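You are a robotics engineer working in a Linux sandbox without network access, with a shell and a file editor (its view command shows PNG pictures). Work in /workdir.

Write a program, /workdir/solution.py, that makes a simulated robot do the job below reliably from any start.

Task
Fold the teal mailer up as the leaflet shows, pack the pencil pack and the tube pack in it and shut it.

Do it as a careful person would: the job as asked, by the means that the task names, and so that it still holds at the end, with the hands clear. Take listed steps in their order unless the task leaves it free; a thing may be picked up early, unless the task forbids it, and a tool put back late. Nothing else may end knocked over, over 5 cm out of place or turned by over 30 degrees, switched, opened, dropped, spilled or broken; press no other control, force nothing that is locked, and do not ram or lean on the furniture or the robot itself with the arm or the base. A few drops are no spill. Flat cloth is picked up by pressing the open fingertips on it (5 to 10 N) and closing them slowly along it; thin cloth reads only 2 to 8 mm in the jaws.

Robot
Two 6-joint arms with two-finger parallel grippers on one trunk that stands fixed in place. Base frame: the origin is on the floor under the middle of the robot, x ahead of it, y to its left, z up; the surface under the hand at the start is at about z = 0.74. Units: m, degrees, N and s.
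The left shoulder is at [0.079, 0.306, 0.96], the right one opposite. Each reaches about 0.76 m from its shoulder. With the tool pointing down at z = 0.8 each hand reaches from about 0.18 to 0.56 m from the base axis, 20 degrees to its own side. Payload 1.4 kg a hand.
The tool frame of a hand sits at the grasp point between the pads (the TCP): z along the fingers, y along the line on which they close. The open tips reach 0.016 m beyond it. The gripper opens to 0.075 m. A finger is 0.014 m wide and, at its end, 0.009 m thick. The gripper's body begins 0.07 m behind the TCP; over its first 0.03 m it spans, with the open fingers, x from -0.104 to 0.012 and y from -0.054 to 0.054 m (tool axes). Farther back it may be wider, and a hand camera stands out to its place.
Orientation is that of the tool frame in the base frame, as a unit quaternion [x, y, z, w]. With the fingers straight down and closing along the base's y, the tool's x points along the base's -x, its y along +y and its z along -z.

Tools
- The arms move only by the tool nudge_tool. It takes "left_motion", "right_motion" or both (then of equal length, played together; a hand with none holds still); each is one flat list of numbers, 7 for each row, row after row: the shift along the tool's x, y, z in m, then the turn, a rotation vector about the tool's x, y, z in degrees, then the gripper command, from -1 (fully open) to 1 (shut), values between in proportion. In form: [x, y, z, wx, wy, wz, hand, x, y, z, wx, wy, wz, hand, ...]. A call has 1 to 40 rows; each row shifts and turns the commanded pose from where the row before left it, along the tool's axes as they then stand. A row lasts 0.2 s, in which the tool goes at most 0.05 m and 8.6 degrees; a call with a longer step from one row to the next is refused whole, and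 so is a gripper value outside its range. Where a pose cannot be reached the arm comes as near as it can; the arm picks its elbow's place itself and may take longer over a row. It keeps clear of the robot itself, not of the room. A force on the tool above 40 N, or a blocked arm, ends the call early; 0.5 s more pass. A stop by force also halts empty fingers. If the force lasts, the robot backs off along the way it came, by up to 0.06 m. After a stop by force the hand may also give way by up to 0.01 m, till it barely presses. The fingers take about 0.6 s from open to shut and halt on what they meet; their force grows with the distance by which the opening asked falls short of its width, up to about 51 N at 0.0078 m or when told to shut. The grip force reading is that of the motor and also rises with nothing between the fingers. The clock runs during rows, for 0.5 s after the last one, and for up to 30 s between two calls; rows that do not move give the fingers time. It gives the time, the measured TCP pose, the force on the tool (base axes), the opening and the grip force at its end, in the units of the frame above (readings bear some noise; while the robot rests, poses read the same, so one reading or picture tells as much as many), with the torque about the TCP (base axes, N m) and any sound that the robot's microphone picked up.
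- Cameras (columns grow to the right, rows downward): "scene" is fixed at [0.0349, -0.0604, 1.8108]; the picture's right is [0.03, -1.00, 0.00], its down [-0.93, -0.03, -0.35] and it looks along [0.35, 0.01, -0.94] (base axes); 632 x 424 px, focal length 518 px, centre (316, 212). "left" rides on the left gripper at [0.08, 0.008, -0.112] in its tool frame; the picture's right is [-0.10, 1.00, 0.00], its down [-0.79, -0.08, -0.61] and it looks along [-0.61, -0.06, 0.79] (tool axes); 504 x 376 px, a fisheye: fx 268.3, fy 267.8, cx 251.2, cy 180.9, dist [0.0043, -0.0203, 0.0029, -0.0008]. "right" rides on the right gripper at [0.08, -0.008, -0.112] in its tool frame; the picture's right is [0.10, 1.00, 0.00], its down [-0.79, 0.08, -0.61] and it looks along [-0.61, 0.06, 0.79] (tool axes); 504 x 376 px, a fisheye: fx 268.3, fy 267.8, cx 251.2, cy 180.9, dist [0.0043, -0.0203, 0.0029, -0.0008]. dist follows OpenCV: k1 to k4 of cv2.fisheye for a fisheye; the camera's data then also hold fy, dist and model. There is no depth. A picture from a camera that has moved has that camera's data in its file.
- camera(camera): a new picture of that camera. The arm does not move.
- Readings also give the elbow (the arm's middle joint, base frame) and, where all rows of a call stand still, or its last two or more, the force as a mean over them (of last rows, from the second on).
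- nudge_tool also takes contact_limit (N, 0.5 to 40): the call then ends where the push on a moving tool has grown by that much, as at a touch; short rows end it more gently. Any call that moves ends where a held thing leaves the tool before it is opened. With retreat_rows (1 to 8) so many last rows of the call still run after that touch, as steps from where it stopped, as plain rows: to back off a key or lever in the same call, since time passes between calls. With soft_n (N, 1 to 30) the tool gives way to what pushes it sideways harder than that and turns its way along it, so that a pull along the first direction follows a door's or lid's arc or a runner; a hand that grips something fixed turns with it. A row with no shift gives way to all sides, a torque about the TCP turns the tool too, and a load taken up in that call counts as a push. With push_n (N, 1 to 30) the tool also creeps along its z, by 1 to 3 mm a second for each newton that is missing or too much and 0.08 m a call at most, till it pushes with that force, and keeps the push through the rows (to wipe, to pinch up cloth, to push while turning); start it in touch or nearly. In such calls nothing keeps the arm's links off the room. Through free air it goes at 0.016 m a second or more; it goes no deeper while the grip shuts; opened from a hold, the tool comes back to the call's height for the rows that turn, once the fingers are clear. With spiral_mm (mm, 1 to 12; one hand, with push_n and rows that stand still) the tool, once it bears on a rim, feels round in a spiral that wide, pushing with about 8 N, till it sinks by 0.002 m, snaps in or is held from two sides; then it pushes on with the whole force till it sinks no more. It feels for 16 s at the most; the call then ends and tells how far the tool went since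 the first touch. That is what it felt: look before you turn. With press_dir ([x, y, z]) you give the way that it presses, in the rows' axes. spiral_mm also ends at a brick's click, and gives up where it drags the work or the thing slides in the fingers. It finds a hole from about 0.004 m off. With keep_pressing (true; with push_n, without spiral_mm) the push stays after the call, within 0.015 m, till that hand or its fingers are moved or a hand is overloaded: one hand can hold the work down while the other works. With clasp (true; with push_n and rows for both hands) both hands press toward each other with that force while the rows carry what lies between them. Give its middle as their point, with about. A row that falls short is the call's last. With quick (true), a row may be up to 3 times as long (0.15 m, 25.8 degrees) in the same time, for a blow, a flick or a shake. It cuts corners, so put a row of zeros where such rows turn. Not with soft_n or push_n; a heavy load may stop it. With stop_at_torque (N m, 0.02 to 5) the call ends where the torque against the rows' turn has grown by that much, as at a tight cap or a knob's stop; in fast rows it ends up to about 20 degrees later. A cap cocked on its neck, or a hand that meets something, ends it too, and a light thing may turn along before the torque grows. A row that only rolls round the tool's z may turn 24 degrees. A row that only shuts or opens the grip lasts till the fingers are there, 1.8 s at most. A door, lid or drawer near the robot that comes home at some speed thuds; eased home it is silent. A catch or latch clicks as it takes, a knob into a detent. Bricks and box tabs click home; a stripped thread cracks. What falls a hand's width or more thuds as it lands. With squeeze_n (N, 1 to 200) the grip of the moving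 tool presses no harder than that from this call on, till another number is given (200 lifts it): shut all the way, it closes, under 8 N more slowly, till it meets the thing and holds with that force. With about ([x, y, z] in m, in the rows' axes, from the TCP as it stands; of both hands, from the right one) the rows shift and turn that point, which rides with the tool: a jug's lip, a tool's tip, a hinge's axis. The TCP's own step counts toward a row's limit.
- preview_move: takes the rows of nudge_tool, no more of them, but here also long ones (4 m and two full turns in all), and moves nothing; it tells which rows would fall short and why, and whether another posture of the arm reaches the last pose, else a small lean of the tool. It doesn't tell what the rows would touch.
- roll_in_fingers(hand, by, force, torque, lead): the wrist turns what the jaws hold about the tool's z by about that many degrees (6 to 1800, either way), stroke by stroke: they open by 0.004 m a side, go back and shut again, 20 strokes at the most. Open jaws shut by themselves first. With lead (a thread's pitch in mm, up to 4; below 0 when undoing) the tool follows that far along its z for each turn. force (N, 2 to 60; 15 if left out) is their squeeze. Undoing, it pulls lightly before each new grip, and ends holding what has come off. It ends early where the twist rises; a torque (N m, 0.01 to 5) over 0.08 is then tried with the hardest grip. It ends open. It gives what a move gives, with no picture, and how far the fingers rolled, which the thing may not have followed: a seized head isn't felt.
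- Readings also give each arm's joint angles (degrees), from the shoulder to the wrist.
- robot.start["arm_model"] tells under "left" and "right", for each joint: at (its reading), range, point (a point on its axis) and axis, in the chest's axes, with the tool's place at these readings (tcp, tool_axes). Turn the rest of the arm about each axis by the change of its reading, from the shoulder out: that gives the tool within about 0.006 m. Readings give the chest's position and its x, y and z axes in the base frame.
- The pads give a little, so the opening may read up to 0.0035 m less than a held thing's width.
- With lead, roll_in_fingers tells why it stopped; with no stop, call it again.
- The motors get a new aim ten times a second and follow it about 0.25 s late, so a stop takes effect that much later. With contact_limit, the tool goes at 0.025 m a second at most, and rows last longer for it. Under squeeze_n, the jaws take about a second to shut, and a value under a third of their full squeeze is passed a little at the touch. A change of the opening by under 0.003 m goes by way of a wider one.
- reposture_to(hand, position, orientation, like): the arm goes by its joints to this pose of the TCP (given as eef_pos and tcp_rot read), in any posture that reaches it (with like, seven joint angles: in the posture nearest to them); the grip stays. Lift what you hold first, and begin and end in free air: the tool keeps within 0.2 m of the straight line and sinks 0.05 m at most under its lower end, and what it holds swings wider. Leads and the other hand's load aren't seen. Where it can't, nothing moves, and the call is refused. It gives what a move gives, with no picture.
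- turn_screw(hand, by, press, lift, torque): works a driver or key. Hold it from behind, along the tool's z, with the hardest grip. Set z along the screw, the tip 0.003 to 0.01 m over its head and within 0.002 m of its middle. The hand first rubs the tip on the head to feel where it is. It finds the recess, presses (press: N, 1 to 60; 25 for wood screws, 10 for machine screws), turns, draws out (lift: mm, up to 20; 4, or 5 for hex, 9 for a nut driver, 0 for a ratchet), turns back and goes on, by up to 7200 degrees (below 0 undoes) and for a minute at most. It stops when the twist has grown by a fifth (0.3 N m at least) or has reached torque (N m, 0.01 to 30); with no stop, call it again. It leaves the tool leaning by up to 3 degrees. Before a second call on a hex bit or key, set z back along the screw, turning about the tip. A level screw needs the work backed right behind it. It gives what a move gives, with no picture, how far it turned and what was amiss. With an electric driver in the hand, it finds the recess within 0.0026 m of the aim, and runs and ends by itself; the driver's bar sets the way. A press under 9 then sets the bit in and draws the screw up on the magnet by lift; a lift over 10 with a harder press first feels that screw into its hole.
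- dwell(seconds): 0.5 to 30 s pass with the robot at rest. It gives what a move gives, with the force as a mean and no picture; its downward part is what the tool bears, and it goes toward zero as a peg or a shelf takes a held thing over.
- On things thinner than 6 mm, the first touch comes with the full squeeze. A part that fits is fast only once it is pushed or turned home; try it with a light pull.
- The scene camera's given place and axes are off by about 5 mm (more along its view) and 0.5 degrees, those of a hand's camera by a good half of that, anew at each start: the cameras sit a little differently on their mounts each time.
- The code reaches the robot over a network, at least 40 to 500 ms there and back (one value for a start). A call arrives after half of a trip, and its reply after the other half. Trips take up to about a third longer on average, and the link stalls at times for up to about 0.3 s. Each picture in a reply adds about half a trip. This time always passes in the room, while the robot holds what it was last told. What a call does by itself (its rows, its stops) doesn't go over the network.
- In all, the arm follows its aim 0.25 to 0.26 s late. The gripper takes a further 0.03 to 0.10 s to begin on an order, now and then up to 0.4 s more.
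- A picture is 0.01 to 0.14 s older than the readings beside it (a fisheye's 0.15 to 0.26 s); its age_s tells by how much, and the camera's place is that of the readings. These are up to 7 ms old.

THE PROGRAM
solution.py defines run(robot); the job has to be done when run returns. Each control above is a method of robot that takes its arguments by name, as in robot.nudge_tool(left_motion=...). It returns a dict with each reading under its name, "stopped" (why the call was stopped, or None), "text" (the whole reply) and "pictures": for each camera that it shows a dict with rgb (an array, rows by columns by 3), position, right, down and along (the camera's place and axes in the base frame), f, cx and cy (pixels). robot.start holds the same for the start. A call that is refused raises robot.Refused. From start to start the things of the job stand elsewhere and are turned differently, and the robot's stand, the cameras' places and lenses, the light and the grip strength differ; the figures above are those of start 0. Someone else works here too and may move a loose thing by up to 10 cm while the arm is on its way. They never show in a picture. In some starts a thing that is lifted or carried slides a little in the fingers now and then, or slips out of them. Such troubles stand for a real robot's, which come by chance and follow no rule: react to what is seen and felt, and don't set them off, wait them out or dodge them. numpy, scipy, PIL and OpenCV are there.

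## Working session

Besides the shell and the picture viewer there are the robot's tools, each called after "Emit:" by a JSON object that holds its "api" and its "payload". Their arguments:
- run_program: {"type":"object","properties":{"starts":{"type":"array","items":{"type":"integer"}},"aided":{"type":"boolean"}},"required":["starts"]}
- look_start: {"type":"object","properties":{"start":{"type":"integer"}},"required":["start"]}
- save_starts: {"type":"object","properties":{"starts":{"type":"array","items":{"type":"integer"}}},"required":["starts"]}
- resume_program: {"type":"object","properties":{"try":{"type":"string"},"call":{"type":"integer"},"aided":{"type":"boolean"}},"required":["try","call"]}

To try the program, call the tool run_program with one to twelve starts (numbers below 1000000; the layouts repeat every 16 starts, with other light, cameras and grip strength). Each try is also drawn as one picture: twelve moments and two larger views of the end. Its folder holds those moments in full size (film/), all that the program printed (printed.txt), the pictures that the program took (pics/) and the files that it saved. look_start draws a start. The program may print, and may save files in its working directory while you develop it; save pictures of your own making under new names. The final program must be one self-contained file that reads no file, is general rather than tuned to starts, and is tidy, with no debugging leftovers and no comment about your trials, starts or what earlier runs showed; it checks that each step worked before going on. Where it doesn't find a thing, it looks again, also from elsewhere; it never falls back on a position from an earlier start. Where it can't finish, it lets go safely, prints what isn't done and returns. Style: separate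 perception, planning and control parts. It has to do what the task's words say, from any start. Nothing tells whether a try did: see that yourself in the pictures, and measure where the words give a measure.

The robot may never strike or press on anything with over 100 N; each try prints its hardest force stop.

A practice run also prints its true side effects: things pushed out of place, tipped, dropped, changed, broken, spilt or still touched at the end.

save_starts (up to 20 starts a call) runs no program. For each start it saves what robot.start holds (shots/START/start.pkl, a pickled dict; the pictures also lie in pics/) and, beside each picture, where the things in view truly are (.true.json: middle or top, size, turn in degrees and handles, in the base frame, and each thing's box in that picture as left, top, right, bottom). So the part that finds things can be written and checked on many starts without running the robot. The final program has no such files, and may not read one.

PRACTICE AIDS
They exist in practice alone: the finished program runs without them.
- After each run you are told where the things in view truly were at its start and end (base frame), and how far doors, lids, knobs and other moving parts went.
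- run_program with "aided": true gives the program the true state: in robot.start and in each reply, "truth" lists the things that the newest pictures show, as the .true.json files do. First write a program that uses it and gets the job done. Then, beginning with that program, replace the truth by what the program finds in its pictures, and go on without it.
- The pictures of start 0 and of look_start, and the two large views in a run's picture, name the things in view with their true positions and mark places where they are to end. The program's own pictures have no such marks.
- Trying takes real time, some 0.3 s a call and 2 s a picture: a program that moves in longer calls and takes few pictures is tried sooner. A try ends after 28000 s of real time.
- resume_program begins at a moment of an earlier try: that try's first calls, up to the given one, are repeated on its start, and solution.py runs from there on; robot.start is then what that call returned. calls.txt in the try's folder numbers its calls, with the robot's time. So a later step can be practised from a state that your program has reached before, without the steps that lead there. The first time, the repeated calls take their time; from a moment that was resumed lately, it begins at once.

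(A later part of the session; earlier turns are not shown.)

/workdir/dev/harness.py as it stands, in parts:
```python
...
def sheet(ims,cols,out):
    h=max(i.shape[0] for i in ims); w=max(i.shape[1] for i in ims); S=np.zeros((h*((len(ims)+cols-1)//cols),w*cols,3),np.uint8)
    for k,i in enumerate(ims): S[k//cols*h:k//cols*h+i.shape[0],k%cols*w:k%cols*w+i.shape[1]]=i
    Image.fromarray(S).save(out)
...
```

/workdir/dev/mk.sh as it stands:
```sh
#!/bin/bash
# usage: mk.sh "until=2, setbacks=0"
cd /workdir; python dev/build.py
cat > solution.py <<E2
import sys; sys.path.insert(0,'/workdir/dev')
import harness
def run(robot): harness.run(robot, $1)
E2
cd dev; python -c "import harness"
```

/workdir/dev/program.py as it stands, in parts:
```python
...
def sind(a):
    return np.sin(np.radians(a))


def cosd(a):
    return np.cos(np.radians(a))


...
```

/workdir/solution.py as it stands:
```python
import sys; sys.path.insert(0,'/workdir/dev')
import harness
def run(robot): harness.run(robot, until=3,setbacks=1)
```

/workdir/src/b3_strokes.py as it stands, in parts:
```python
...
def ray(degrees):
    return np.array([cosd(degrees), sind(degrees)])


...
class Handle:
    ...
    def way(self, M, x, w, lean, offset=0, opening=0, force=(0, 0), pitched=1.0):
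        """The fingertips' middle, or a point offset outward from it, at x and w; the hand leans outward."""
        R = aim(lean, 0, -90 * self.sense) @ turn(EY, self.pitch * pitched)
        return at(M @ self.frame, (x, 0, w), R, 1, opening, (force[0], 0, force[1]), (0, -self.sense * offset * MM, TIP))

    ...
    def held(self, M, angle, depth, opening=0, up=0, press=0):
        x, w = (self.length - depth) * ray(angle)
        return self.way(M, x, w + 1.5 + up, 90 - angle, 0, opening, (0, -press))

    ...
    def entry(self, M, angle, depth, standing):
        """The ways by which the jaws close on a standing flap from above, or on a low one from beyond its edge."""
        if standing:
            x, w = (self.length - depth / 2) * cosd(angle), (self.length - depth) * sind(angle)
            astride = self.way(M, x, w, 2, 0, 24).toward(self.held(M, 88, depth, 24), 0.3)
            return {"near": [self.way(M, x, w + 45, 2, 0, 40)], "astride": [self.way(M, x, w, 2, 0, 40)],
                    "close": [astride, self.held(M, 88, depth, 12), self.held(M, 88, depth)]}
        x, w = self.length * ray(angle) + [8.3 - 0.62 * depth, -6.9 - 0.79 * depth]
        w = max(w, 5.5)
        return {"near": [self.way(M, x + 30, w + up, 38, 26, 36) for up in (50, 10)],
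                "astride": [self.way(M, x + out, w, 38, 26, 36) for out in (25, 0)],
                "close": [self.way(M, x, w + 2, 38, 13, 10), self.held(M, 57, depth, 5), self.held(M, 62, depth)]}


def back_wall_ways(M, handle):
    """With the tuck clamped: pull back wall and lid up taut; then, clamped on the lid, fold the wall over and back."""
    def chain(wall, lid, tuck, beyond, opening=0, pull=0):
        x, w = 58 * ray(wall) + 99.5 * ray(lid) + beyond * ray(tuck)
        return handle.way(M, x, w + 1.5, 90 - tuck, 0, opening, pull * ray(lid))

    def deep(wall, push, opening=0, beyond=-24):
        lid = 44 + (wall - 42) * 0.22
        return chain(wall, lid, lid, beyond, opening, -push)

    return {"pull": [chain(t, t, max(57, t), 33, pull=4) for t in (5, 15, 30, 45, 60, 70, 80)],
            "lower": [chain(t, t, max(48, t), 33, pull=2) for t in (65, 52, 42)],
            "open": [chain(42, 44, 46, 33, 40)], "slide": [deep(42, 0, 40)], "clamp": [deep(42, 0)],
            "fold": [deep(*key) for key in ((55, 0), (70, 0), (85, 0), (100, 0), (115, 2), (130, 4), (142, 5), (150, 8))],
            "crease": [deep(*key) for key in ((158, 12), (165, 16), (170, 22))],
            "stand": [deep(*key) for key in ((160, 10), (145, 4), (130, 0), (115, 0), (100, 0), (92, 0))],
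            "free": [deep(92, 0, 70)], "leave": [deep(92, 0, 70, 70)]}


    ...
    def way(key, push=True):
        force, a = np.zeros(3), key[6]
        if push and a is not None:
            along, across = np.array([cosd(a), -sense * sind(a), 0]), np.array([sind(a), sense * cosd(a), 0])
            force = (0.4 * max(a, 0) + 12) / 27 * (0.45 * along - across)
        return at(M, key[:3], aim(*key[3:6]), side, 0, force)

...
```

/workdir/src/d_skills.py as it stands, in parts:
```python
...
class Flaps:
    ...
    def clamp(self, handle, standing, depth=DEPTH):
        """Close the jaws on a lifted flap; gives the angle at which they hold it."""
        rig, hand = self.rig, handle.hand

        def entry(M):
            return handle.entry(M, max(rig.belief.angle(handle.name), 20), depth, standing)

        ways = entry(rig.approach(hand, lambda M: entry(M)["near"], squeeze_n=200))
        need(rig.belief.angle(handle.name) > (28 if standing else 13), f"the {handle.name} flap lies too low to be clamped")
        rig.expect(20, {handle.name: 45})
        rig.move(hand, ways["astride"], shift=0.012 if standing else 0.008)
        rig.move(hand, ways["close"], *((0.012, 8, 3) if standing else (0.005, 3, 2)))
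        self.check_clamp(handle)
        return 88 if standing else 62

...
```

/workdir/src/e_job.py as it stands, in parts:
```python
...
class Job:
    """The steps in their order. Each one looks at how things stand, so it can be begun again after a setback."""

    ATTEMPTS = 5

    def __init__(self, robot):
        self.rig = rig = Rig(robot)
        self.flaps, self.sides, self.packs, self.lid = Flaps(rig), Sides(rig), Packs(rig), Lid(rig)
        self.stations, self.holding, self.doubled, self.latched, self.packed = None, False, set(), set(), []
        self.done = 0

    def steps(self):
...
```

```bash
cd /workdir/runs; sed -n '/^15 /,$p' 072_start11/log.txt | cut -c1-210; grep -v "move:\|PACK" 072_start3/log.txt | sed -n '/^STEP 1/,$p' | cut -c1-210
```

```text
15 retire:5<bring t46 [420 -96 -115]  |L[-285 -263 236] e[0 -1 2] r[0 0 -0] F[0 -0 -0] w75.2 
16 approach:4<pinch t49 [420 -96 -115]  |R[-61 -34 22] e[-1 -1 -0] r[0 0 0] F[-1 -0 -1] w74.9 
   17 LOOK right approach:5<pinch good n84 s0.86 a0.99 loc[-0 -2 -1] dM[1 -4 -1]  2.3s
18 pinch:4<hop t53 [420 -96 -115]  |R[-63 -33 10] e[-3 -0 -0] r[0 0 -0] F[3 -2 1] w74.9 
19 pinch:6<hop t55 [420 -96 -115]  |R[-64 -33 7] e[-4 -1 4] r[-0 1 0] F[1 2 6] w74.8 
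20 pinch:7<hop t57 [420 -96 -115]  |R[-61 -37 -2] e[-1 -4 -4] r[-3 1 -0] F[1 4 28] w74.6 
21 pinch:10<hop t58 [419 -95 -115]  |R[-61 -39 -2] e[-1 -2 0] r[-2 0 -0] F[0 3 29] w67.3 
22 pinch:13<hop t61 [419 -95 -115] front=3 |R[-61 -37 -1] e[-1 4 0] r[2 -0 -0] F[1 -1 28] w67.0 
23 pinch:16<hop t65 [419 -95 -115]  |R[-59 -28 -8] e[1 8 -7] r[2 -0 0] F[-1 2 26] w50.9 
24 pinch:19<hop t66 [419 -95 -115]  |R[-60 -41 7] e[-0 -6 10] r[-2 -0 -0] F[1 -2 17] w73.7 
25 pinch:20<hop t69 [420 -96 -115]  |R[-61 -35 69] e[-1 -1 -1] r[0 -0 0] F[-0 -1 -1] w75.0 
26 approach:4<clamp t72 [420 -96 -115]  |R[-30 -135 15] e[0 -2 -1] r[0 0 0] F[2 1 0] w35.9 
   27 LOOK right approach:5<clamp good n98 s0.90 a0.98 loc[-0 -1 -1] dM[-1 -4 -1]  2.9s
SETBACK clamp:8<hop the front flap lies too low to be clamped
28 let_go:6<withdraw t78 [420 -96 -115]  |R[-32 -158 105] e[-2 -0 -1] r[0 0 -0] F[-1 -2 -0] w59.7 
29 retire:5<withdraw t82 [420 -96 -115]  |R[207 -29 236] e[-2 1 2] r[1 0 -0] F[-1 1 1] w74.9 
   30 LOOK left survey:4 good n65 s0.94 a0.99 loc[0 0 -0] dM[2 -4 -0]  2.4s
   31 LOOK right survey:4 good n127 s0.96 a0.99 loc[-0 1 1] dM[4 -2 -0]  2.4s
   HOP pinch ('front', 'right', -1, 60, -20) hold ('front', 'right', -1, 30, 0) False 88 to [376 -100 -175] goal [376 -100 -175] margin 10 0.3s
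32 approach:4<pinch t91 [420 -96 -115]  |R[-62 -33 21] e[-2 -0 -1] r[-0 -0 0] F[-2 0 1] w74.9 
   33 LOOK right approach:5<pinch good n82 s0.85 a0.99 loc[-0 -2 -1] dM[1 -4 -1]  2.1s
34 pinch:4<hop t95 [420 -96 -115]  |R[-61 -33 10] e[-1 -0 -0] r[0 -0 0] F[1 -0 -0] w74.9 
35 pinch:6<hop t97 [420 -96 -115]  |R[-62 -34 6] e[-2 -2 3] r[-0 0 0] F[-2 2 8] w74.8 
36 pinch:7<hop t99 [420 -96 -115]  |R[-59 -38 -1] e[1 -4 -3] r[-2 0 -0] F[-2 4 28] w74.5 
37 pinch:10<hop t100 [418 -96 -115]  |R[-59 -40 -2] e[1 -3 -0] r[-2 0 -0] F[-1 3 29] w66.4 
38 pinch:13<hop t103 [418 -95 -115] front=5 |R[-60 -38 -1] e[0 4 1] r[2 -1 -0] F[0 -2 28] w66.1 
39 pinch:16<hop t106 [418 -96 -115] front=52 |R[-57 -35 -5] e[3 4 -4] r[2 -1 0] F[-1 0 25] w59.0 
40 pinch:19<hop t108 [418 -96 -115] front=22 |R[-60 -42 5] e[0 -4 8] r[-1 -1 -0] F[-0 -1 15] w73.9 
41 pinch:20<hop t110 [418 -96 -115]  |R[-60 -39 68] e[-0 -1 -2] r[-0 -0 0] F[0 -0 -1] w74.8 
42 approach:4<clamp t114 [418 -96 -115]  |R[-30 -134 15] e[-0 -1 -0] r[0 0 0] F[-0 -0 0] w35.8 
   43 LOOK right approach:5<clamp good n94 s0.92 a0.95 loc[-0 -1 -0] dM[-1 -3 -0]  1.7s
44 clamp:10<hop t118 [418 -96 -115]  |R[-30 -103 4] e[-0 0 -1] r[-0 -0 -0] F[-2 -0 -2] w35.8 
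45 clamp:11<hop t121 [435 -101 -115] front=54 |R[-32 -64 44] e[-2 6 7] r[2 0 -0] F[1 -1 1] w2.0 
46 bend:2<hop t123 [435 -101 -115] front=80 |R[-32 -44 52] e[-2 9 10] r[3 0 -0] F[3 -1 4] w2.0 
47 carry:2<hop t126 [380 -105 -173] front=84 |R[-35 -42 53] e[-2 1 10] r[0 0 1] F[-2 -1 4] w2.0 
48 bend:2<release t127 [380 -105 -174] front=80 |R[-31 -57 52] e[-1 0 11] r[0 1 1] F[2 2 4] w2.0 
49 release:6<hop t128 [380 -121 -175] front=44 |R[-30 -57 49] e[-0 0 8] r[0 0 0] F[1 2 0] w30.0 
50 release:7<hop t129 [380 -121 -175]  |R[-30 -62 87] e[0 1 -2] r[0 -0 0] F[1 1 -1] w30.0 
51 approach:4<clamp t131 [380 -121 -175]  |R[30 -88 75] e[0 -0 -0] r[0 -0 0] F[-1 -0 -1] w39.9 
   52 LOOK right approach:5<clamp good n81 s0.85 a0.98 loc[0 1 -0] dM[5 -4 -0]  2.1s
53 approach:4<clamp t135 [380 -121 -175]  |R[29 -87 75] e[-1 0 -1] r[0 -0 0] F[-1 -2 -0] w39.9 
   54 LOOK right approach:5<clamp good n97 s0.89 a0.98 loc[-1 1 -1] dM[4 -2 -0]  1.3s
55 clamp:10<crease_front t138 [380 -121 -175]  |R[30 -87 31] e[0 -0 0] r[0 -0 0] F[1 0 1] w39.9 
56 clamp:11<crease_front t141 [384 -149 -173]  |R[30 -52 44] e[-0 1 -1] r[0 -0 0] F[-1 -1 -0] w0.2 
SETBACK check_clamp:1<clamp the front flap is not in the jaws
END [384 -149 -173] front=44 pen[421 356 748 179 0] tub[618 -369 748 166 0]
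wall {'nudge_tool': 228, 'camera': 29} cpu 40
STEP 1 stand the front wall call 4 t2 wall 33 [352 -3 -92]  pen[392 351 748 69 0] tub[495 -210 748 126 0]
   HOP pinch ('inner+', 'right', 1, 30, 0) hold ('inner+', 'right', 1, -30, 0) False 62 to [430 -75 -136] goal [360 -100 -175] margin 20 14.0s
15 approach:4<pinch t59 [352 -3 -92]  |R[133 -30 22] e[0 -0 0] r[0 0 0] F[1 -2 1] w74.9 
   16 LOOK right approach:5<pinch good n124 s0.91 a0.98 loc[-0 -1 1] dM[-1 -1 1]  2.7s
17 pinch:4<hop t64 [352 -3 -92]  |R[134 -32 9] e[2 -2 -1] r[-0 -0 0] F[1 0 1] w74.9 
18 pinch:6<hop t65 [352 -3 -92]  |R[133 -31 7] e[2 -1 4] r[-0 -0 0] F[0 0 8] w74.9 
19 pinch:7<hop t67 [352 -3 -92]  |R[139 -33 -0] e[6 -3 -2] r[-0 -3 0] F[-6 -1 31] w74.2 
20 pinch:10<hop t69 [351 -11 -91]  |R[145 -33 -1] e[6 -3 -0] r[-0 -3 0] F[-5 -0 32] w65.3 
21 pinch:13<hop t72 [351 -11 -91] in+=2 top+=3 |R[144 -30 2] e[-3 -0 3] r[-1 1 0] F[0 -1 29] w64.9 
22 pinch:16<hop t75 [351 -11 -91] in+=47 |R[139 -30 1] e[-5 -0 -1] r[-0 1 -0] F[1 -2 26] w58.7 
23 pinch:19<hop t77 [354 -2 -92] in+=20 top+=0 |R[150 -28 9] e[8 2 6] r[-0 -2 1] F[3 0 16] w73.9 
24 pinch:20<hop t79 [354 -1 -92]  |R[141 -29 70] e[-0 1 0] r[0 -0 0] F[-0 1 -0] w74.9 
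25 approach:4<clamp t83 [354 -1 -92]  |R[234 30 15] e[1 -0 -0] r[0 0 0] F[-0 -1 1] w35.8 
   26 LOOK right approach:5<clamp good n105 s0.95 a0.96 loc[-1 -1 1] dM[-0 -1 1]  3.4s
27 clamp:10<hop t88 [354 -1 -92]  |R[203 29 7] e[0 -1 2] r[-0 0 0] F[1 2 -1] w35.8 
28 clamp:11<hop t92 [357 17 -92] in+=42 top+=8 |R[166 31 44] e[-5 1 9] r[-0 2 0] F[1 -1 1] w2.1 
29 carry:2<hop t94 [442 -61 -136]  |R[177 19 44] e[-6 2 6] r[1 2 1] F[-1 1 0] w2.0 
30 bend:2<release t96 [442 -63 -136] in+=32 top+=4 |R[176 31 31] e[-4 1 3] r[0 1 0] F[-1 -0 2] w2.1 
31 release:6<hop t97 [442 -62 -136] in+=21 top+=1 |R[181 28 28] e[0 -2 -0] r[-0 0 0] F[1 0 1] w30.1 
32 release:7<hop t98 [442 -62 -136]  |R[214 32 64] e[-0 2 1] r[0 0 -0] F[-1 0 -2] w30.1 
   HOP pinch ('front', 'right', -1, -60, 0) hold ('front', 'left', -1, -30, 0) False 88 to [360 -100 -175] goal [360 -100 -175] margin 27 0.3s
33 approach:4<pinch t104 [442 -62 -136]  |R[60 -34 21] e[0 -2 -1] r[-0 0 0] F[-1 0 1] w74.3 
   34 LOOK right approach:5<pinch good n124 s0.89 a0.99 loc[-1 -1 -3] dM[1 -2 1] in+ 27/21 1.3s
35 approach:4<pinch t108 [442 -62 -136]  |R[60 -34 23] e[0 -2 1] r[-0 -0 0] F[2 0 1] w74.3 
   36 LOOK right approach:5<pinch good n122 s0.89 a0.99 loc[-0 -0 -2] dM[1 -2 1] in+ 27/21 2.0s
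37 pinch:4<hop t112 [442 -62 -136]  |R[60 -34 12] e[0 -2 2] r[-0 -0 0] F[0 -0 1] w74.3 
38 pinch:6<hop t113 [442 -62 -136]  |R[60 -33 5] e[-0 -2 2] r[-0 0 0] F[2 0 6] w74.3 
39 pinch:7<hop t115 [442 -62 -136]  |R[61 -37 0] e[1 -4 -2] r[-2 -0 0] F[0 3 28] w74.1 
40 pinch:10<hop t117 [440 -61 -136]  |R[61 -39 0] e[1 -2 0] r[-2 -0 0] F[1 2 28] w65.6 
41 pinch:13<hop t120 [440 -61 -136] front=4 |R[61 -38 0] e[1 3 0] r[1 -0 -0] F[1 0 22] w65.3 
42 pinch:16<hop t122 [440 -61 -136] front=50 |R[61 -34 -4] e[1 5 -4] r[2 -0 0] F[2 -1 26] w59.9 
43 pinch:19<hop t124 [440 -61 -136] front=20 |R[61 -41 4] e[1 -5 6] r[-1 -1 -0] F[0 -2 15] w73.8 
44 pinch:20<hop t127 [440 -61 -136]  |R[60 -36 70] e[0 -0 -0] r[-0 0 -0] F[-0 0 -1] w74.6 
45 retire:5<hop t130 [440 -61 -136]  |R[247 49 237] e[1 -0 3] r[0 0 0] F[-1 0 0] w74.6 
46 approach:4<clamp t135 [440 -61 -136]  |L[32 -132 13] e[2 1 -3] r[-1 -0 -0] F[-0 -1 1] w35.7 
   47 LOOK left approach:5<clamp good n123 s0.87 a0.95 loc[1 1 -2] dM[7 -2 1] in+ 27/20 2.7s
48 clamp:10<hop t140 [441 -62 -136]  |L[30 -103 4] e[0 0 -1] r[-0 -0 -0] F[-0 -1 1] w35.7 
49 clamp:11<hop t143 [453 -73 -135]  |L[30 -70 36] e[0 0 -0] r[0 -0 0] F[-0 -1 0] w0.1 
SETBACK check_clamp:1<clamp the front flap is not in the jaws
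50 let_go:6<withdraw t146 [453 -73 -135]  |L[31 -103 119] e[0 -0 0] r[-0 -0 -0] F[1 1 -0] w24.0 
51 retire:5<withdraw t150 [453 -73 -135]  |L[-141 -332 236] e[-0 -1 3] r[0 0 -0] F[0 -0 -2] w74.9 
   52 LOOK left survey:4 good n74 s0.82 a0.98 loc[-0 0 1] dM[0 -8 -0] in+ 25/20 2.0s
   53 LOOK right survey:4 good n109 s0.96 a0.99 loc[-0 2 2] dM[4 -5 0] in+ 25/20 1.4s
   HOP pinch None hold ('front', 'left', -1, -30, 0) False 88 to [360 -100 -175] goal [360 -100 -175] margin 31 0.2s
54 approach:4<clamp t159 [453 -73 -135]  |L[32 -134 15] e[2 -1 -0] r[-0 -0 0] F[1 -1 1] w35.8 
   55 LOOK left approach:5<clamp good n124 s0.87 a0.95 loc[1 2 -1] dM[6 -5 1] in+ 25/20 1.5s
56 clamp:10<hop t162 [453 -74 -135]  |L[32 -104 3] e[2 -1 -2] r[-0 -0 0] F[0 -1 0] w35.8 
57 clamp:11<hop t166 [464 -87 -135]tilt3 back=3 front=53 |L[33 -59 45] e[3 11 8] r[2 -0 0] F[-0 -3 2] w2.5 
58 bend:2<hop t167 [463 -87 -135]tilt1 back=1 front=81 |L[33 -42 47] e[3 11 6] r[3 -1 0] F[-0 -2 2] w2.5 
59 carry:2<hop t170 [375 -112 -174]tilt1 front=83 |L[48 -51 50] e[-2 11 7] r[3 -0 1] F[-3 4 1] w2.3 
60 bend:2<release t173 [372 -112 -175] front=50 |L[25 -71 38] e[-5 5 4] r[1 0 1] F[-2 2 1] w2.3 
61 release:6<hop t174 [372 -112 -175] front=44 |L[29 -75 34] e[-1 1 1] r[0 0 0] F[1 -0 -0] w29.6 
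62 release:7<hop t175 [372 -112 -175]  |L[29 -104 72] e[-1 1 0] r[-0 0 0] F[-1 1 -2] w29.6 
63 retire:5<front_wall t178 [372 -112 -175]  |L[28 -373 236] e[0 1 2] r[0 0 0] F[-0 1 -0] w75.0 
64 approach:4<clamp t182 [372 -112 -175]  |R[31 -89 76] e[1 -1 1] r[-0 0 0] F[1 1 0] w39.5 
   65 LOOK right approach:5<clamp good n104 s0.89 a0.97 loc[-1 0 -3] dM[5 -8 1] in+ 25/20 1.2s
66 clamp:10<crease_front t185 [372 -112 -175]  |R[30 -87 32] e[0 -2 0] r[-0 0 0] F[1 -0 1] w39.5 
67 clamp:11<crease_front t188 [376 -132 -174]  |R[30 -54 44] e[-0 -1 -1] r[-0 0 0] F[-1 -1 -1] w0.1 
SETBACK check_clamp:1<clamp the front flap is not in the jaws
END [376 -132 -174] front=44 in+=20 pen[392 351 748 69 0] tub[409 -462 748 180 0]
wall {'nudge_tool': 300, 'camera': 30} cpu 59
```

```bash
cd /workdir; python - <<'EOF'
import sys; sys.path.insert(0,'dev'); from ed import *
cut('src/b3_strokes.py','        if standing:\n','def back_wall_ways','''        x, w = self.length * ray(angle)
        if standing:
            w = min(self.length - depth, w - 13)
            x = (x + w * cosd(angle) / sind(angle)) / 2
            return {"near": [self.way(M, x, w + 50, 2, 0, 40)], "astride": [self.way(M, x, w, 2, 0, 40)],
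                    "close": [self.way(M, x, w, 2, 0, opening) for opening in (20, 10, 0, 0, 0)] + [self.held(M, 88, depth)]}
        x, w = x + 8.3 - 0.62 * depth, max(w - 6.9 - 0.79 * depth, 5)
        return {"near": [self.way(M, x + 30, w + up, 38, 26, 36) for up in (50, 10)],
                "astride": [self.way(M, x + out, w, 38, 26, 36) for out in (25, 0)],
                "close": [self.way(M, x, w + 1, 38, 12, 8)] + [self.way(M, x - 2, w + 7, 38, 8) for _ in range(3)] + [self.held(M, 62, depth)]}


''')
sub('src/d_skills.py','*((0.012, 8, 3) if standing else (0.005, 3, 2)))','0.006, 4, 1)')
sub('src/e_job.py','ATTEMPTS = 5','ATTEMPTS = 8')
EOF
ls runs/072_start3/*.pkl; dev/mk.sh "resume='072_start3/s032_hop.pkl',until=4,setbacks=1,main=lambda j:(j.flaps.hop(*j.spy_args),j.run())"
```

```text
runs/072_start3/s014_hop.pkl
runs/072_start3/s014_pinch.pkl
runs/072_start3/s024_clamp.pkl
runs/072_start3/s032_hop.pkl
runs/072_start3/s032_pinch.pkl
runs/072_start3/s045_clamp.pkl
runs/072_start3/s053_clamp.pkl
runs/072_start3/s053_hop.pkl
runs/072_start3/s063_clamp.pkl
runs/072_start3/s063_crease_front.pkl
runs/072_start3/step0.pkl
runs/072_start3/step1.pkl
2210 lines
```

Emit:
{"api": "resume_program", "payload": {"try": "072_start3", "call": 32, "aided": true}}

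```text
start 3: the program ran to its end; ended at 375 s after 112 calls; force stops 0; side effects: mailer left side is still touched; mailer left inner is still touched; picture: runs/073_start3/film.png
truly, at the start (base frame, m): teal mailer middle [0.352, -0.003, 0.741], turned -92.0 degrees; pencil pack middle [0.392, 0.351, 0.748], turned 69.0 degrees; teal mailer inside top [0.356, -0.003, 0.743], turned -92.0 degrees; tube pack middle [0.495, -0.21, 0.748], turned 126.0 degrees; teal mailer left inner wall middle [0.357, 0.178, 0.741], turned to -0.0 degrees (shut 90.0, open 0.0); teal mailer left wall top middle [0.357, 0.147, 0.741], turned to -0.0 degrees (shut 90.0, open 0.0); teal mailer left outer wall middle [0.356, 0.114, 0.741], turned to -0.0 degrees (shut 90.0, open 0.0); teal mailer left back ear middle [0.434, 0.102, 0.741], turned to 0.0 degrees (shut 90.0, open 0.0); teal mailer left front ear middle [0.276, 0.106, 0.741], turned to -0.0 degrees (shut 90.0, open 0.0); teal mailer left lid wing middle [0.515, 0.09, 0.741], turned to 0.0 degrees (shut 90.0, open 0.0); teal mailer back wall middle [0.433, -0.006, 0.741], turned to -0.0 degrees (shut 90.0, open 0.0); teal mailer front wall middle [0.272, -0.001, 0.741], turned to 0.0 degrees (shut 90.0, open 0.0); teal mailer lid middle [0.511, -0.008, 0.741], turned to -0.0 degrees (shut 90.0, open 0.0); teal mailer right inner wall middle [0.347, -0.184, 0.741], turned to -0.0 degrees (shut 90.0, open 0.0); teal mailer tuck flap middle [0.587, -0.01, 0.741], turned to -0.0 degrees (shut 90.0, open 0.0); teal mailer right back ear middle [0.428, -0.113, 0.741], turned to 0.0 degrees (shut 90.0, open 0.0)
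truly, at the end (base frame, m): teal mailer middle [0.413, -0.005, 0.742], turned -92.0 degrees; pencil pack middle [0.392, 0.351, 0.748], turned 69.0 degrees; teal mailer inside top [0.417, -0.005, 0.743], turned -92.0 degrees; tube pack middle [0.409, -0.462, 0.748], turned 180.0 degrees; teal mailer left inner wall middle [0.415, 0.077, 0.773], turned to 104.0 degrees (shut 90.0, open 0.0); teal mailer left outer wall middle [0.415, 0.083, 0.771], turned to 89.8 degrees (shut 90.0, open 0.0); teal mailer left front ear middle [0.387, 0.081, 0.769], turned to 89.5 degrees (shut 90.0, open 0.0); teal mailer left wall top middle [0.415, 0.08, 0.8], turned to 76.3 degrees (shut 90.0, open 0.0); teal mailer left back ear middle [0.448, 0.079, 0.772], turned to 89.5 degrees (shut 90.0, open 0.0); teal mailer right front ear middle [0.358, -0.111, 0.77], turned to -1.0 degrees (shut 90.0, open 0.0); teal mailer front wall middle [0.361, -0.004, 0.77], turned to 90.7 degrees (shut 90.0, open 0.0); teal mailer right outer wall middle [0.409, -0.123, 0.743], turned to 0.9 degrees (shut 90.0, open 0.0); teal mailer back wall middle [0.468, -0.007, 0.771], turned to 83.1 degrees (shut 90.0, open 0.0); teal mailer right wall top middle [0.408, -0.155, 0.743], turned to 1.3 degrees (shut 90.0, open 0.0); teal mailer left lid wing middle [0.512, 0.09, 0.831], turned to 0.2 degrees (shut 90.0, open 0.0); teal mailer right inner wall middle [0.407, -0.184, 0.755], turned to 22.4 degrees (shut 90.0, open 0.0)
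truly, parts that move: teal mailer left inner wall turns from 90 (shut) to 0 (open) degrees: -0 at the start, -0 to 110.6 on the way, 104 at the end; teal mailer left wall top turns from 90 (shut) to 0 (open) degrees: -0 at the start, -0 to 88 on the way, 76.3 at the end; teal mailer left outer wall turns from 90 (shut) to 0 (open) degrees: -0 at the start, -0 to 90.4 on the way, 89.8 at the end; teal mailer left back ear turns from 90 (shut) to 0 (open) degrees: 0 at the start, -78.8 to 161.2 on the way, 89.5 at the end; teal mailer left front ear turns from 90 (shut) to 0 (open) degrees: -0 at the start, -10.4 to 169.4 on the way, 89.5 at the end; teal mailer left lid wing turns from 90 (shut) to 0 (open) degrees: 0 at the start, 0 to 0.2 on the way, 0.2 at the end; teal mailer back wall turns from 90 (shut) to 0 (open) degrees: -0 at the start, -0.1 to 161.9 on the way, 83.1 at the end; teal mailer front wall turns from 90 (shut) to 0 (open) degrees: 0 at the start, 0 to 143 on the way, 90.7 at the end
END 1@52 2@64 3@96 4@144 n 144 t375 wall665 [413 -5 -92] back=83 be+=-38* be-=90 front=91 fe-=90 in+=22 in-=104 lid=-43* out-=90 top-=76 tuck=11* pen[392 351 748 69 0] tub[409 -462 748 180 0]
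```

Emit:
{"api": "resume_program", "payload": {"try": "073_start3", "call": 0, "aided": true}}

```text
refused: call: 1 to 144 in that try
```

```bash
cd /workdir/runs; cut -c1-200 073_start3/log.txt | sed -n '/^47 /,$p' | sed 's/ r\[-\?[01] -\?[01] -\?[01]\]//g; s/ e\[-\?[012] -\?[012] -\?[012]\]//g'
```

```text
47 clamp:11<hop t137 [449 -80 -136]tilt3 back=3 front=52 |L[32 -59 46] e[2 12 9] r[3 -0 0] F[-1 -2 2] w2.3 
48 bend:2<hop t138 [448 -79 -136] back=0 front=80 |L[32 -41 48] e[2 12 7] r[3 -1 0] F[-1 -3 2] w2.3 
49 carry:2<hop t141 [377 -114 -174]tilt1  |L[36 -42 50] e[-3 11 7] r[3 -0 1] F[-0 -1 1] w2.3 
50 bend:2<release t143 [371 -114 -175] front=49 |L[25 -70 38] e[-5 6 5] F[-1 2 1] w1.7 
51 release:6<hop t145 [371 -115 -175] front=43 |L[29 -74 35] F[-0 1 -0] w29.4 
52 release:7<hop t146 [371 -115 -175]  |L[28 -105 70] F[-1 1 -1] w29.4 
STEP 1 stand the front wall call 52 t146 wall 89 [371 -115 -175] front=43 in+=23 pen[392 351 748 69 0] tub[409 -462 748 180 0]
53 retire:5<front_wall t149 [371 -115 -175]  |L[28 -373 237] e[0 1 3] F[1 1 -1] w75.1 
54 approach:4<clamp t153 [371 -115 -175]  |R[30 -88 78] F[2 0 0] w39.6 
   55 LOOK right approach:5<clamp good n100 s0.90 a0.97 loc[-1 1 -2] dM[3 -7 1] in+ 30/23 1.2s
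56 clamp:10<crease_front t156 [371 -115 -175]  |R[31 -85 28] F[1 -0 -0] w39.6 
57 clamp:11<crease_front t160 [371 -119 -175]tilt1 front=85 |R[32 -48 46] e[2 5 1] F[-2 -1 1] w2.2 
58 bend:2<crease_front t164 [371 -118 -176]tilt1 front=143 fe+=-10 fe-=-10 |R[31 -11 27] e[1 2 6] F[2 1 9] w3.7 
59 bend:2<crease_front t169 [372 -115 -175] front=88 fe+=-4 fe-=-4 |R[33 -51 45] e[3 2 0] F[2 2 1] w2.3 
60 carry:2<crease_front t170 [389 -38 179]tilt1  |R[23 -78 50] e[0 2 3] F[3 4 0] w2.3 
61 bend:2<release t171 [389 -37 179]tilt1 front=86 |R[30 -54 47] e[-0 1 3] F[2 3 1] w2.3 
62 release:6<crease_front t172 [389 -37 179] front=76 |R[28 -56 47] F[-2 -1 0] w30.3 
63 release:7<crease_front t174 [389 -37 179]  |R[31 -57 88] F[-0 -0 -1] w30.3 
   64 LOOK left front_wall:5 good n85 s0.93 a0.96 loc[-0 0 1] dM[6 -5 1] in+ 28/23 1.5s
STEP 2 stand the back wall call 64 t174 wall 149 [389 -37 179] front=76 fe+=-4 fe-=-4 in+=23 pen[392 351 748 69 0] tub[409 -462 748 180 0]
65 approach:4<pinch t179 [389 -37 179]  |R[34 185 23] F[1 -1 1] w74.4 
   66 LOOK right approach:5<pinch good n119 s0.86 a0.99 loc[-0 1 -2] dM[5 -3 1] in+ 27/23 1.5s
67 pinch:4<crease_back t182 [389 -37 179]  |R[36 184 10] F[1 0 1] w74.4 
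68 pinch:6<crease_back t184 [389 -37 179]  |R[35 183 3] F[1 1 5] w74.3 
69 pinch:7<crease_back t186 [389 -37 179]  |R[35 187 -2] e[0 4 -4] r[2 0 -0] F[-0 -4 26] w74.3 
70 pinch:10<crease_back t188 [388 -41 180]  |R[36 190 -3] e[1 4 -1] r[2 -0 -0] F[1 -4 30] w67.2 
71 pinch:13<crease_back t191 [388 -41 180] tuck=6 |R[35 189 -2] e[0 -3 1] F[2 0 24] w66.7 
72 pinch:16<crease_back t194 [388 -41 180] tuck=67 |R[35 183 -6] e[-0 -6 -5] r[-2 1 -0] F[2 -1 27] w54.6 
73 pinch:19<crease_back t196 [388 -41 180] tuck=31 |R[35 193 6] e[-0 6 8] F[0 2 16] w73.5 
74 pinch:20<crease_back t198 [388 -41 179]  |R[35 188 70] F[-2 -1 -1] w75.1 
75 approach:4<crease_back t202 [388 -41 179]  |L[20 -19 42] F[0 -0 1] w0.2 
   76 LOOK left approach:5<crease_back good n104 s0.90 a0.96 loc[0 2 -0] dM[5 -3 1] in+ 27/23 2.3s
77 crease_back:8<back_wall t206 [389 -41 179] front=72 |L[22 -22 5] F[-0 -1 4] w0.2 
78 crease_back:9<back_wall t208 [389 -42 180] front=65 |L[24 -32 -4] e[4 -12 -7] r[-3 -0 0] F[1 -2 23] w0.2 
79 approach:4<clamp t211 [389 -42 180]  |L[24 -32 -4] e[4 -12 -7] r[-3 -0 0] F[1 -2 23] w0.2 |R[4 280 16] e[4 1 0] F[-0 -0 1] w35.9 
   80 LOOK right approach:5<clamp good n102 s0.77 a0.95 loc[-1 1 0] dM[6 -2 0] in+ 27/23 1.4s
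81 clamp:10<crease_back t214 [389 -42 180]  |L[24 -33 -4] e[4 -12 -7] r[-3 -0 0] F[1 -2 23] w0.2 |R[0 250 5] F[-2 1 -1] w35.9 
82 clamp:11<crease_back t218 [389 -42 180] lid=2 tuck=58 |L[24 -33 -4] e[4 -12 -7] r[-3 -0 0] F[1 -2 24] w0.2 |R[-2 223 34] e[-2 -2 3] F[-1 1 0] w2.1 
83 crease_back:15<back_wall t222 [389 -42 180]tilt2 back=35 tuck=10 |L[24 -33 -4] e[4 -11 -7] r[-3 -1 0] F[0 -3 23] w0.2 |R[-3 195 129] e[-3 4 -2] F[2 -2 -1] w2.1 
84 crease_back:17<back_wall t223 [389 -42 180] back=31 tuck=24 |L[24 -33 -4] e[4 -12 -7] r[-3 -1 0] F[-1 -2 22] w0.2 |R[-2 192 132] e[-2 3 -1] F[1 0 0] w40.2 
85 crease_back:18<back_wall t225 [389 -42 180] back=33 tuck=27 |L[24 -33 -4] e[4 -12 -7] r[-3 -1 0] F[0 -1 23] w0.2 |R[-0 152 89] e[-0 3 -4] F[0 1 1] w40.2 
86 crease_back:19<back_wall t227 [389 -42 180] back=38 lid=6 tuck=1 |L[24 -33 -4] e[4 -12 -7] r[-3 -1 0] F[-0 -3 24] w0.2 |R[0 151 90] e[0 2 -3] F[0 1 2] w2.3 
87 crease_back:22<back_wall t230 [390 -43 180] back=142 be+=-12 lid=-73 |L[24 -33 -4] e[4 -12 -8] r[-3 -0 0] F[-1 0 22] w0.2 |R[1 31 110] e[1 1 10] F[8 5 12] w2.4 
88 crease_back:24<back_wall t231 [390 -43 180] back=148 be+=-29 be-=-29 lid=-78 |L[24 -33 -4] e[3 -12 -8] r[-3 -0 0] F[-0 -1 22] w0.2 |R[1 25 106] e[1 1 12] F[6 6 17] w2.4 
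89 crease_back:24<back_wall t232 [390 -43 180] back=161 be+=-75 be-=-75 lid=-89 |L[24 -33 -4] e[3 -12 -8] r[-3 -0 0] F[-1 -1 24] w0.2 |R[1 18 94] e[1 -2 6] F[5 5 16] w2.4 
90 crease_back:24<back_wall t234 [390 -43 180] be+=-79 be-=-79 |L[24 -33 -4] e[3 -12 -8] r[-3 -0 0] F[-1 -2 24] w0.2 |R[2 17 91] e[2 -0 7] F[6 8 23] w2.3 
91 crease_back:25<back_wall t237 [390 -43 180] back=95 be+=-40 front=63 lid=-40 |L[24 -33 -4] e[4 -12 -8] r[-3 -0 0] F[1 -2 25] w0.2 |R[-1 91 123] F[-0 -1 -1] w2.4 
92 crease_back:26<back_wall t239 [390 -43 180] back=84 tuck=11 |L[24 -33 -4] e[4 -12 -8] r[-3 -0 0] F[-0 -2 24] w0.2 |R[-1 91 123] F[-1 -0 0] w70.6 
93 crease_back:27<back_wall t242 [390 -44 179] be-=-40 |L[17 -25 103] e[-3 -3 0] F[-0 -0 -2] w0.2 |R[-1 148 199] F[0 -0 -1] w70.6 
94 retire:5<survey t245 [390 -44 179]  |L[81 -309 235] F[-1 1 1] w74.9 |R[84 230 236] F[-1 1 0] w75.2 
   95 LOOK left survey:4<back_wall good n118 s0.97 a0.96 loc[-0 -0 1] dM[7 -5 1]  1.9s
   96 LOOK right survey:4<back_wall good n99 s0.77 a0.95 loc[0 1 0] dM[7 -3 1] be- -16/-40 1.6s
STEP 3 fold the first side wall call 96 t245 wall 314 [390 -44 179] back=84 be+=-40 be-=-40 front=63 fe+=-4 fe-=-4* in+=23 lid=-40 tuck=11 pen[392 351 748 69 0] tub[409 -462 748 180 0]
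   HOP pinch None hold ('front', 'right', -1, -30, -20) True 88 to [400 0 -90] goal [400 0 -90] margin 39 0.0s
97 approach:4<clamp t253 [390 -44 179]  |R[31 -77 90] F[0 -1 1] w40.2 
   98 LOOK right approach:5<clamp sound n95 s0.72 a0.97 loc[-1 -1 0] dM[6 -5 1] be- -17/-40 2.6s
99 clamp:10<hop t258 [390 -44 179]  |R[31 -76 39] F[-0 -0 2] w40.2 
100 clamp:11<hop t261 [394 -41 180] back=81 front=88 |R[27 -55 44] e[-3 -2 2] F[0 -2 0] w2.5 
101 carry:2<hop t265 [410 0 -91]tilt1 front=86 lid=-42 |R[35 -24 46] e[-4 3 2] F[-1 -0 0] w2.5 
102 bend:2<release t266 [405 -2 -91] be-=-38 front=71 |R[30 -64 40] F[-1 1 -1] w2.5 
103 release:6<hop t268 [405 -2 -91]  |R[30 -66 40] F[0 0 -2] w29.6 
104 release:7<hop t269 [405 -2 -91]  |R[28 -80 86] F[1 -0 -1] w29.6 
105 approach:4<hold_front t271 [405 -2 -91]  |R[58 -73 85] F[0 -2 1] w34.4 
   106 LOOK right approach:5<hold_front good n105 s0.75 a0.97 loc[-1 -0 1] dM[-3 -0 0] back 85/80 be- -23/-38 1.5s
107 hold_front:3<side_wall t274 [408 -1 -90] be+=-38 front=73 |R[58 -52 10] F[1 -1 0] w34.6 
108 hold_front:4<side_wall t276 [410 -1 -91] front=90 |R[56 -50 11] F[-0 -1 1] w2.5 
109 hold_front:6<side_wall t278 [410 -1 -91]  |R[58 -50 9] F[-0 -0 12] w2.5 
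110 approach:4<turn_ear t282 [410 -1 -91]  |L[-127 -87 67] e[-1 -2 -3] F[0 -1 0] w0.0 |R[58 -50 9] F[0 -1 12] w2.5 
   111 LOOK left approach:5<turn_ear good n122 s0.80 a0.96 loc[-1 -0 1] dM[-2 -3 1] back 84/80 2.9s
112 turn_ear:9<side_wall t287 [410 -1 -91]  |L[-117 -77 20] F[-0 -1 1] w0.0 |R[57 -53 10] F[-1 -1 11] w2.5 
113 turn_ear:9<side_wall t288 [410 -1 -91] fe+=-2 fe-=21 |L[-118 -51 19] F[-0 -2 1] w0.0 |R[57 -53 10] F[-0 -1 11] w2.5 
114 turn_ear:9<side_wall t291 [411 -2 -92] fe-=169 |L[-56 -38 20] e[2 -6 1] F[-2 -0 -0] w0.0 |R[57 -53 10] F[-0 -1 11] w2.5 
115 turn_ear:9<side_wall t294 [411 -2 -91] fe-=88 |L[-124 -8 76] F[0 -0 -1] w0.0 |R[57 -53 10] F[1 -1 11] w2.5 
116 approach:4<turn_ear t296 [411 -2 -91]  |L[-125 -85 70] F[-0 1 -0] w0.0 |R[57 -53 10] F[1 -0 12] w2.5 
   117 LOOK left approach:5<turn_ear good n146 s0.87 a0.97 loc[0 0 -1] dM[-3 -5 0] back 84/80 3.7s
118 approach:4<turn_ear t306 [411 -2 -91]  |L[-161 104 60] F[1 -2 0] w0.0 |R[57 -51 10] F[0 -2 11] w2.5 
   119 LOOK left approach:5<turn_ear sound n120 s0.74 a0.95 loc[-0 -1 3] dM[-5 -5 1] be- -25/-38 2.9s
120 turn_ear:9<side_wall t311 [411 -2 -91]  |L[-103 98 19] e[0 -4 -5] F[0 -2 -1] w0.0 |R[59 -52 9] F[-1 -2 11] w2.5 
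121 turn_ear:9<side_wall t313 [411 -2 -91] back=85 be-=27 |L[-114 48 22] F[0 4 -1] w0.0 |R[59 -52 9] F[1 -1 13] w2.5 
122 turn_ear:9<side_wall t316 [412 -2 -92] back=79 be-=161 |L[-60 40 26] e[-1 9 5] F[-2 -3 2] w0.0 |R[59 -52 9] F[-1 -0 10] w2.5 
123 turn_ear:9<side_wall t318 [411 -2 -92] be-=83 |L[-126 10 76] F[0 2 -0] w0.0 |R[59 -51 9] F[1 -0 11] w2.5 
124 approach:4<turn_ear t324 [411 -2 -92]  |L[-160 104 61] F[0 -4 0] w0.0 |R[59 -51 9] F[-1 -1 12] w2.5 
   125 LOOK left approach:5<turn_ear good n142 s0.92 a0.97 loc[-0 -0 2] dM[-5 -5 1]  3.2s
126 approach:4<stand_back_wall t332 [411 -2 -92]  |L[-83 32 90] e[2 -3 -0] F[-1 1 2] w34.1 |R[59 -52 9] F[-1 0 11] w2.5 
   127 LOOK left approach:5<stand_back_wall sound n101 s0.72 a0.96 loc[-0 1 -1] dM[-3 -5 1]  4.4s
128 stand_back_wall:5<side_wall t340 [411 -2 -91] be-=90 |L[-84 34 46] F[1 0 1] w1.6 |R[58 -52 9] F[1 0 11] w2.5 
129 stand_back_wall:6<side_wall t341 [411 -2 -91] back=93 |L[-83 24 41] F[1 3 2] w1.6 |R[58 -52 9] F[-1 0 11] w2.5 
130 stand_back_wall:7<side_wall t343 [411 -2 -91] back=84 be-=83 |L[-85 29 40] F[-1 -1 0] w29.7 |R[58 -52 9] F[-0 -1 12] w2.5 
131 stand_back_wall:8<side_wall t344 [411 -2 -91]  |L[-85 30 86] e[-0 3 -0] F[1 1 -1] w29.7 |R[58 -52 9] F[-1 -0 11] w2.5 
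132 approach:4<roll_wall t347 [411 -2 -91]  |L[-240 -13 59] e[-0 -3 -1] F[-1 0 1] w0.1 |R[58 -52 9] F[0 -1 11] w2.5 
   133 LOOK left approach:5<roll_wall good n171 s0.87 a0.98 loc[0 -0 2] dM[-4 -5 0]  2.7s
134 roll_wall:6<side_wall t352 [411 -2 -91]  |L[-227 -12 15] F[-1 -0 2] w0.1 |R[58 -51 9] F[-0 -1 11] w2.5 
135 roll_wall:7<side_wall t354 [412 -4 -92]tilt9 out+=3 top+=4 |R[60 -50 20] e[-1 3 7] F[-1 0 4] w2.5 
136 roll_wall:8<side_wall t355 [412 -4 -92]tilt9 out-=3 |L[-191 -13 21] e[-1 -3 -1] F[-2 2 -1] w0.1 
137 roll_wall:9<side_wall t357 [412 -5 -92] in-=7 out+=1 out-=12 top+=1 top-=7 |R[60 -51 9] F[2 -1 11] w2.5 
138 roll_wall:12<side_wall t362 [413 -6 -92] back=82 be-=90 fe-=90 in-=12 out-=90 top-=77 |L[-69 -10 52] e[1 0 3] F[-0 -1 2] w50.1 |R[60 -51 9] F[-1 -2 10] w2.5 
139 roll_wall:13<side_wall t365 [413 -6 -92] in-=75 top-=88 |L[-80 -10 27] F[-0 0 2] w33.6 |R[60 -51 9] F[2 -0 12] w2.5 
140 roll_wall:14<side_wall t367 [413 -5 -92] in-=111 top-=70 |L[-82 -8 27] e[6 2 7] F[-2 0 2] w12.4 |R[60 -51 9] F[3 -2 14] w2.5 
141 roll_wall:15<side_wall t369 [413 -5 -92] in-=104 top-=76 |L[-80 -8 24] e[4 2 6] F[2 1 4] w9.3 |R[60 -51 9] F[2 -1 12] w2.5 
142 stay_on_wall:2<side_wall t370 [413 -5 -92]  |L[-80 -8 24] e[4 2 6] F[1 0 2] w8.7 |R[60 -51 9] F[2 -2 11] w2.5 
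143 stay_on_wall:3<side_wall t372 [413 -5 -92]  |L[-80 -9 23] e[4 1 4] F[-0 0 8] w8.7 |R[60 -51 9] F[1 -1 12] w2.5 
144 let_go:6<side_wall t375 [413 -5 -92]  |L[-81 -9 23] e[4 1 4] F[-1 -2 10] w8.7 |R[94 -50 83] F[-1 1 -1] w29.5 
STEP 4 fold the second side wall call 144 t375 wall 665 [413 -5 -92] back=83 be+=-38* be-=90 front=91 fe-=90 in+=22 in-=104 lid=-43* out-=90 top-=76 tuck=11* pen[392 351 748 69 0] tub[409 -462 748 180
END [413 -5 -92] back=83 be+=-38* be-=90 front=91 fe-=90 in+=22 in-=104 lid=-43* out-=90 top-=76 tuck=11* pen[392 351 748 69 0] tub[409 -462 748 180 0]
wall {'nudge_tool': 583, 'camera': 40} cpu 43
```

```bash
cd /workdir; python - <<'EOF'
import sys; sys.path.insert(0,'dev')
from harness import *
sheet([np.array(Image.open('runs/073_start3/views/%03d.jpg'%n)) for n in (96,119,127,133)],2,'tmp/a.png')
EOF
```

```text
(no output)
```

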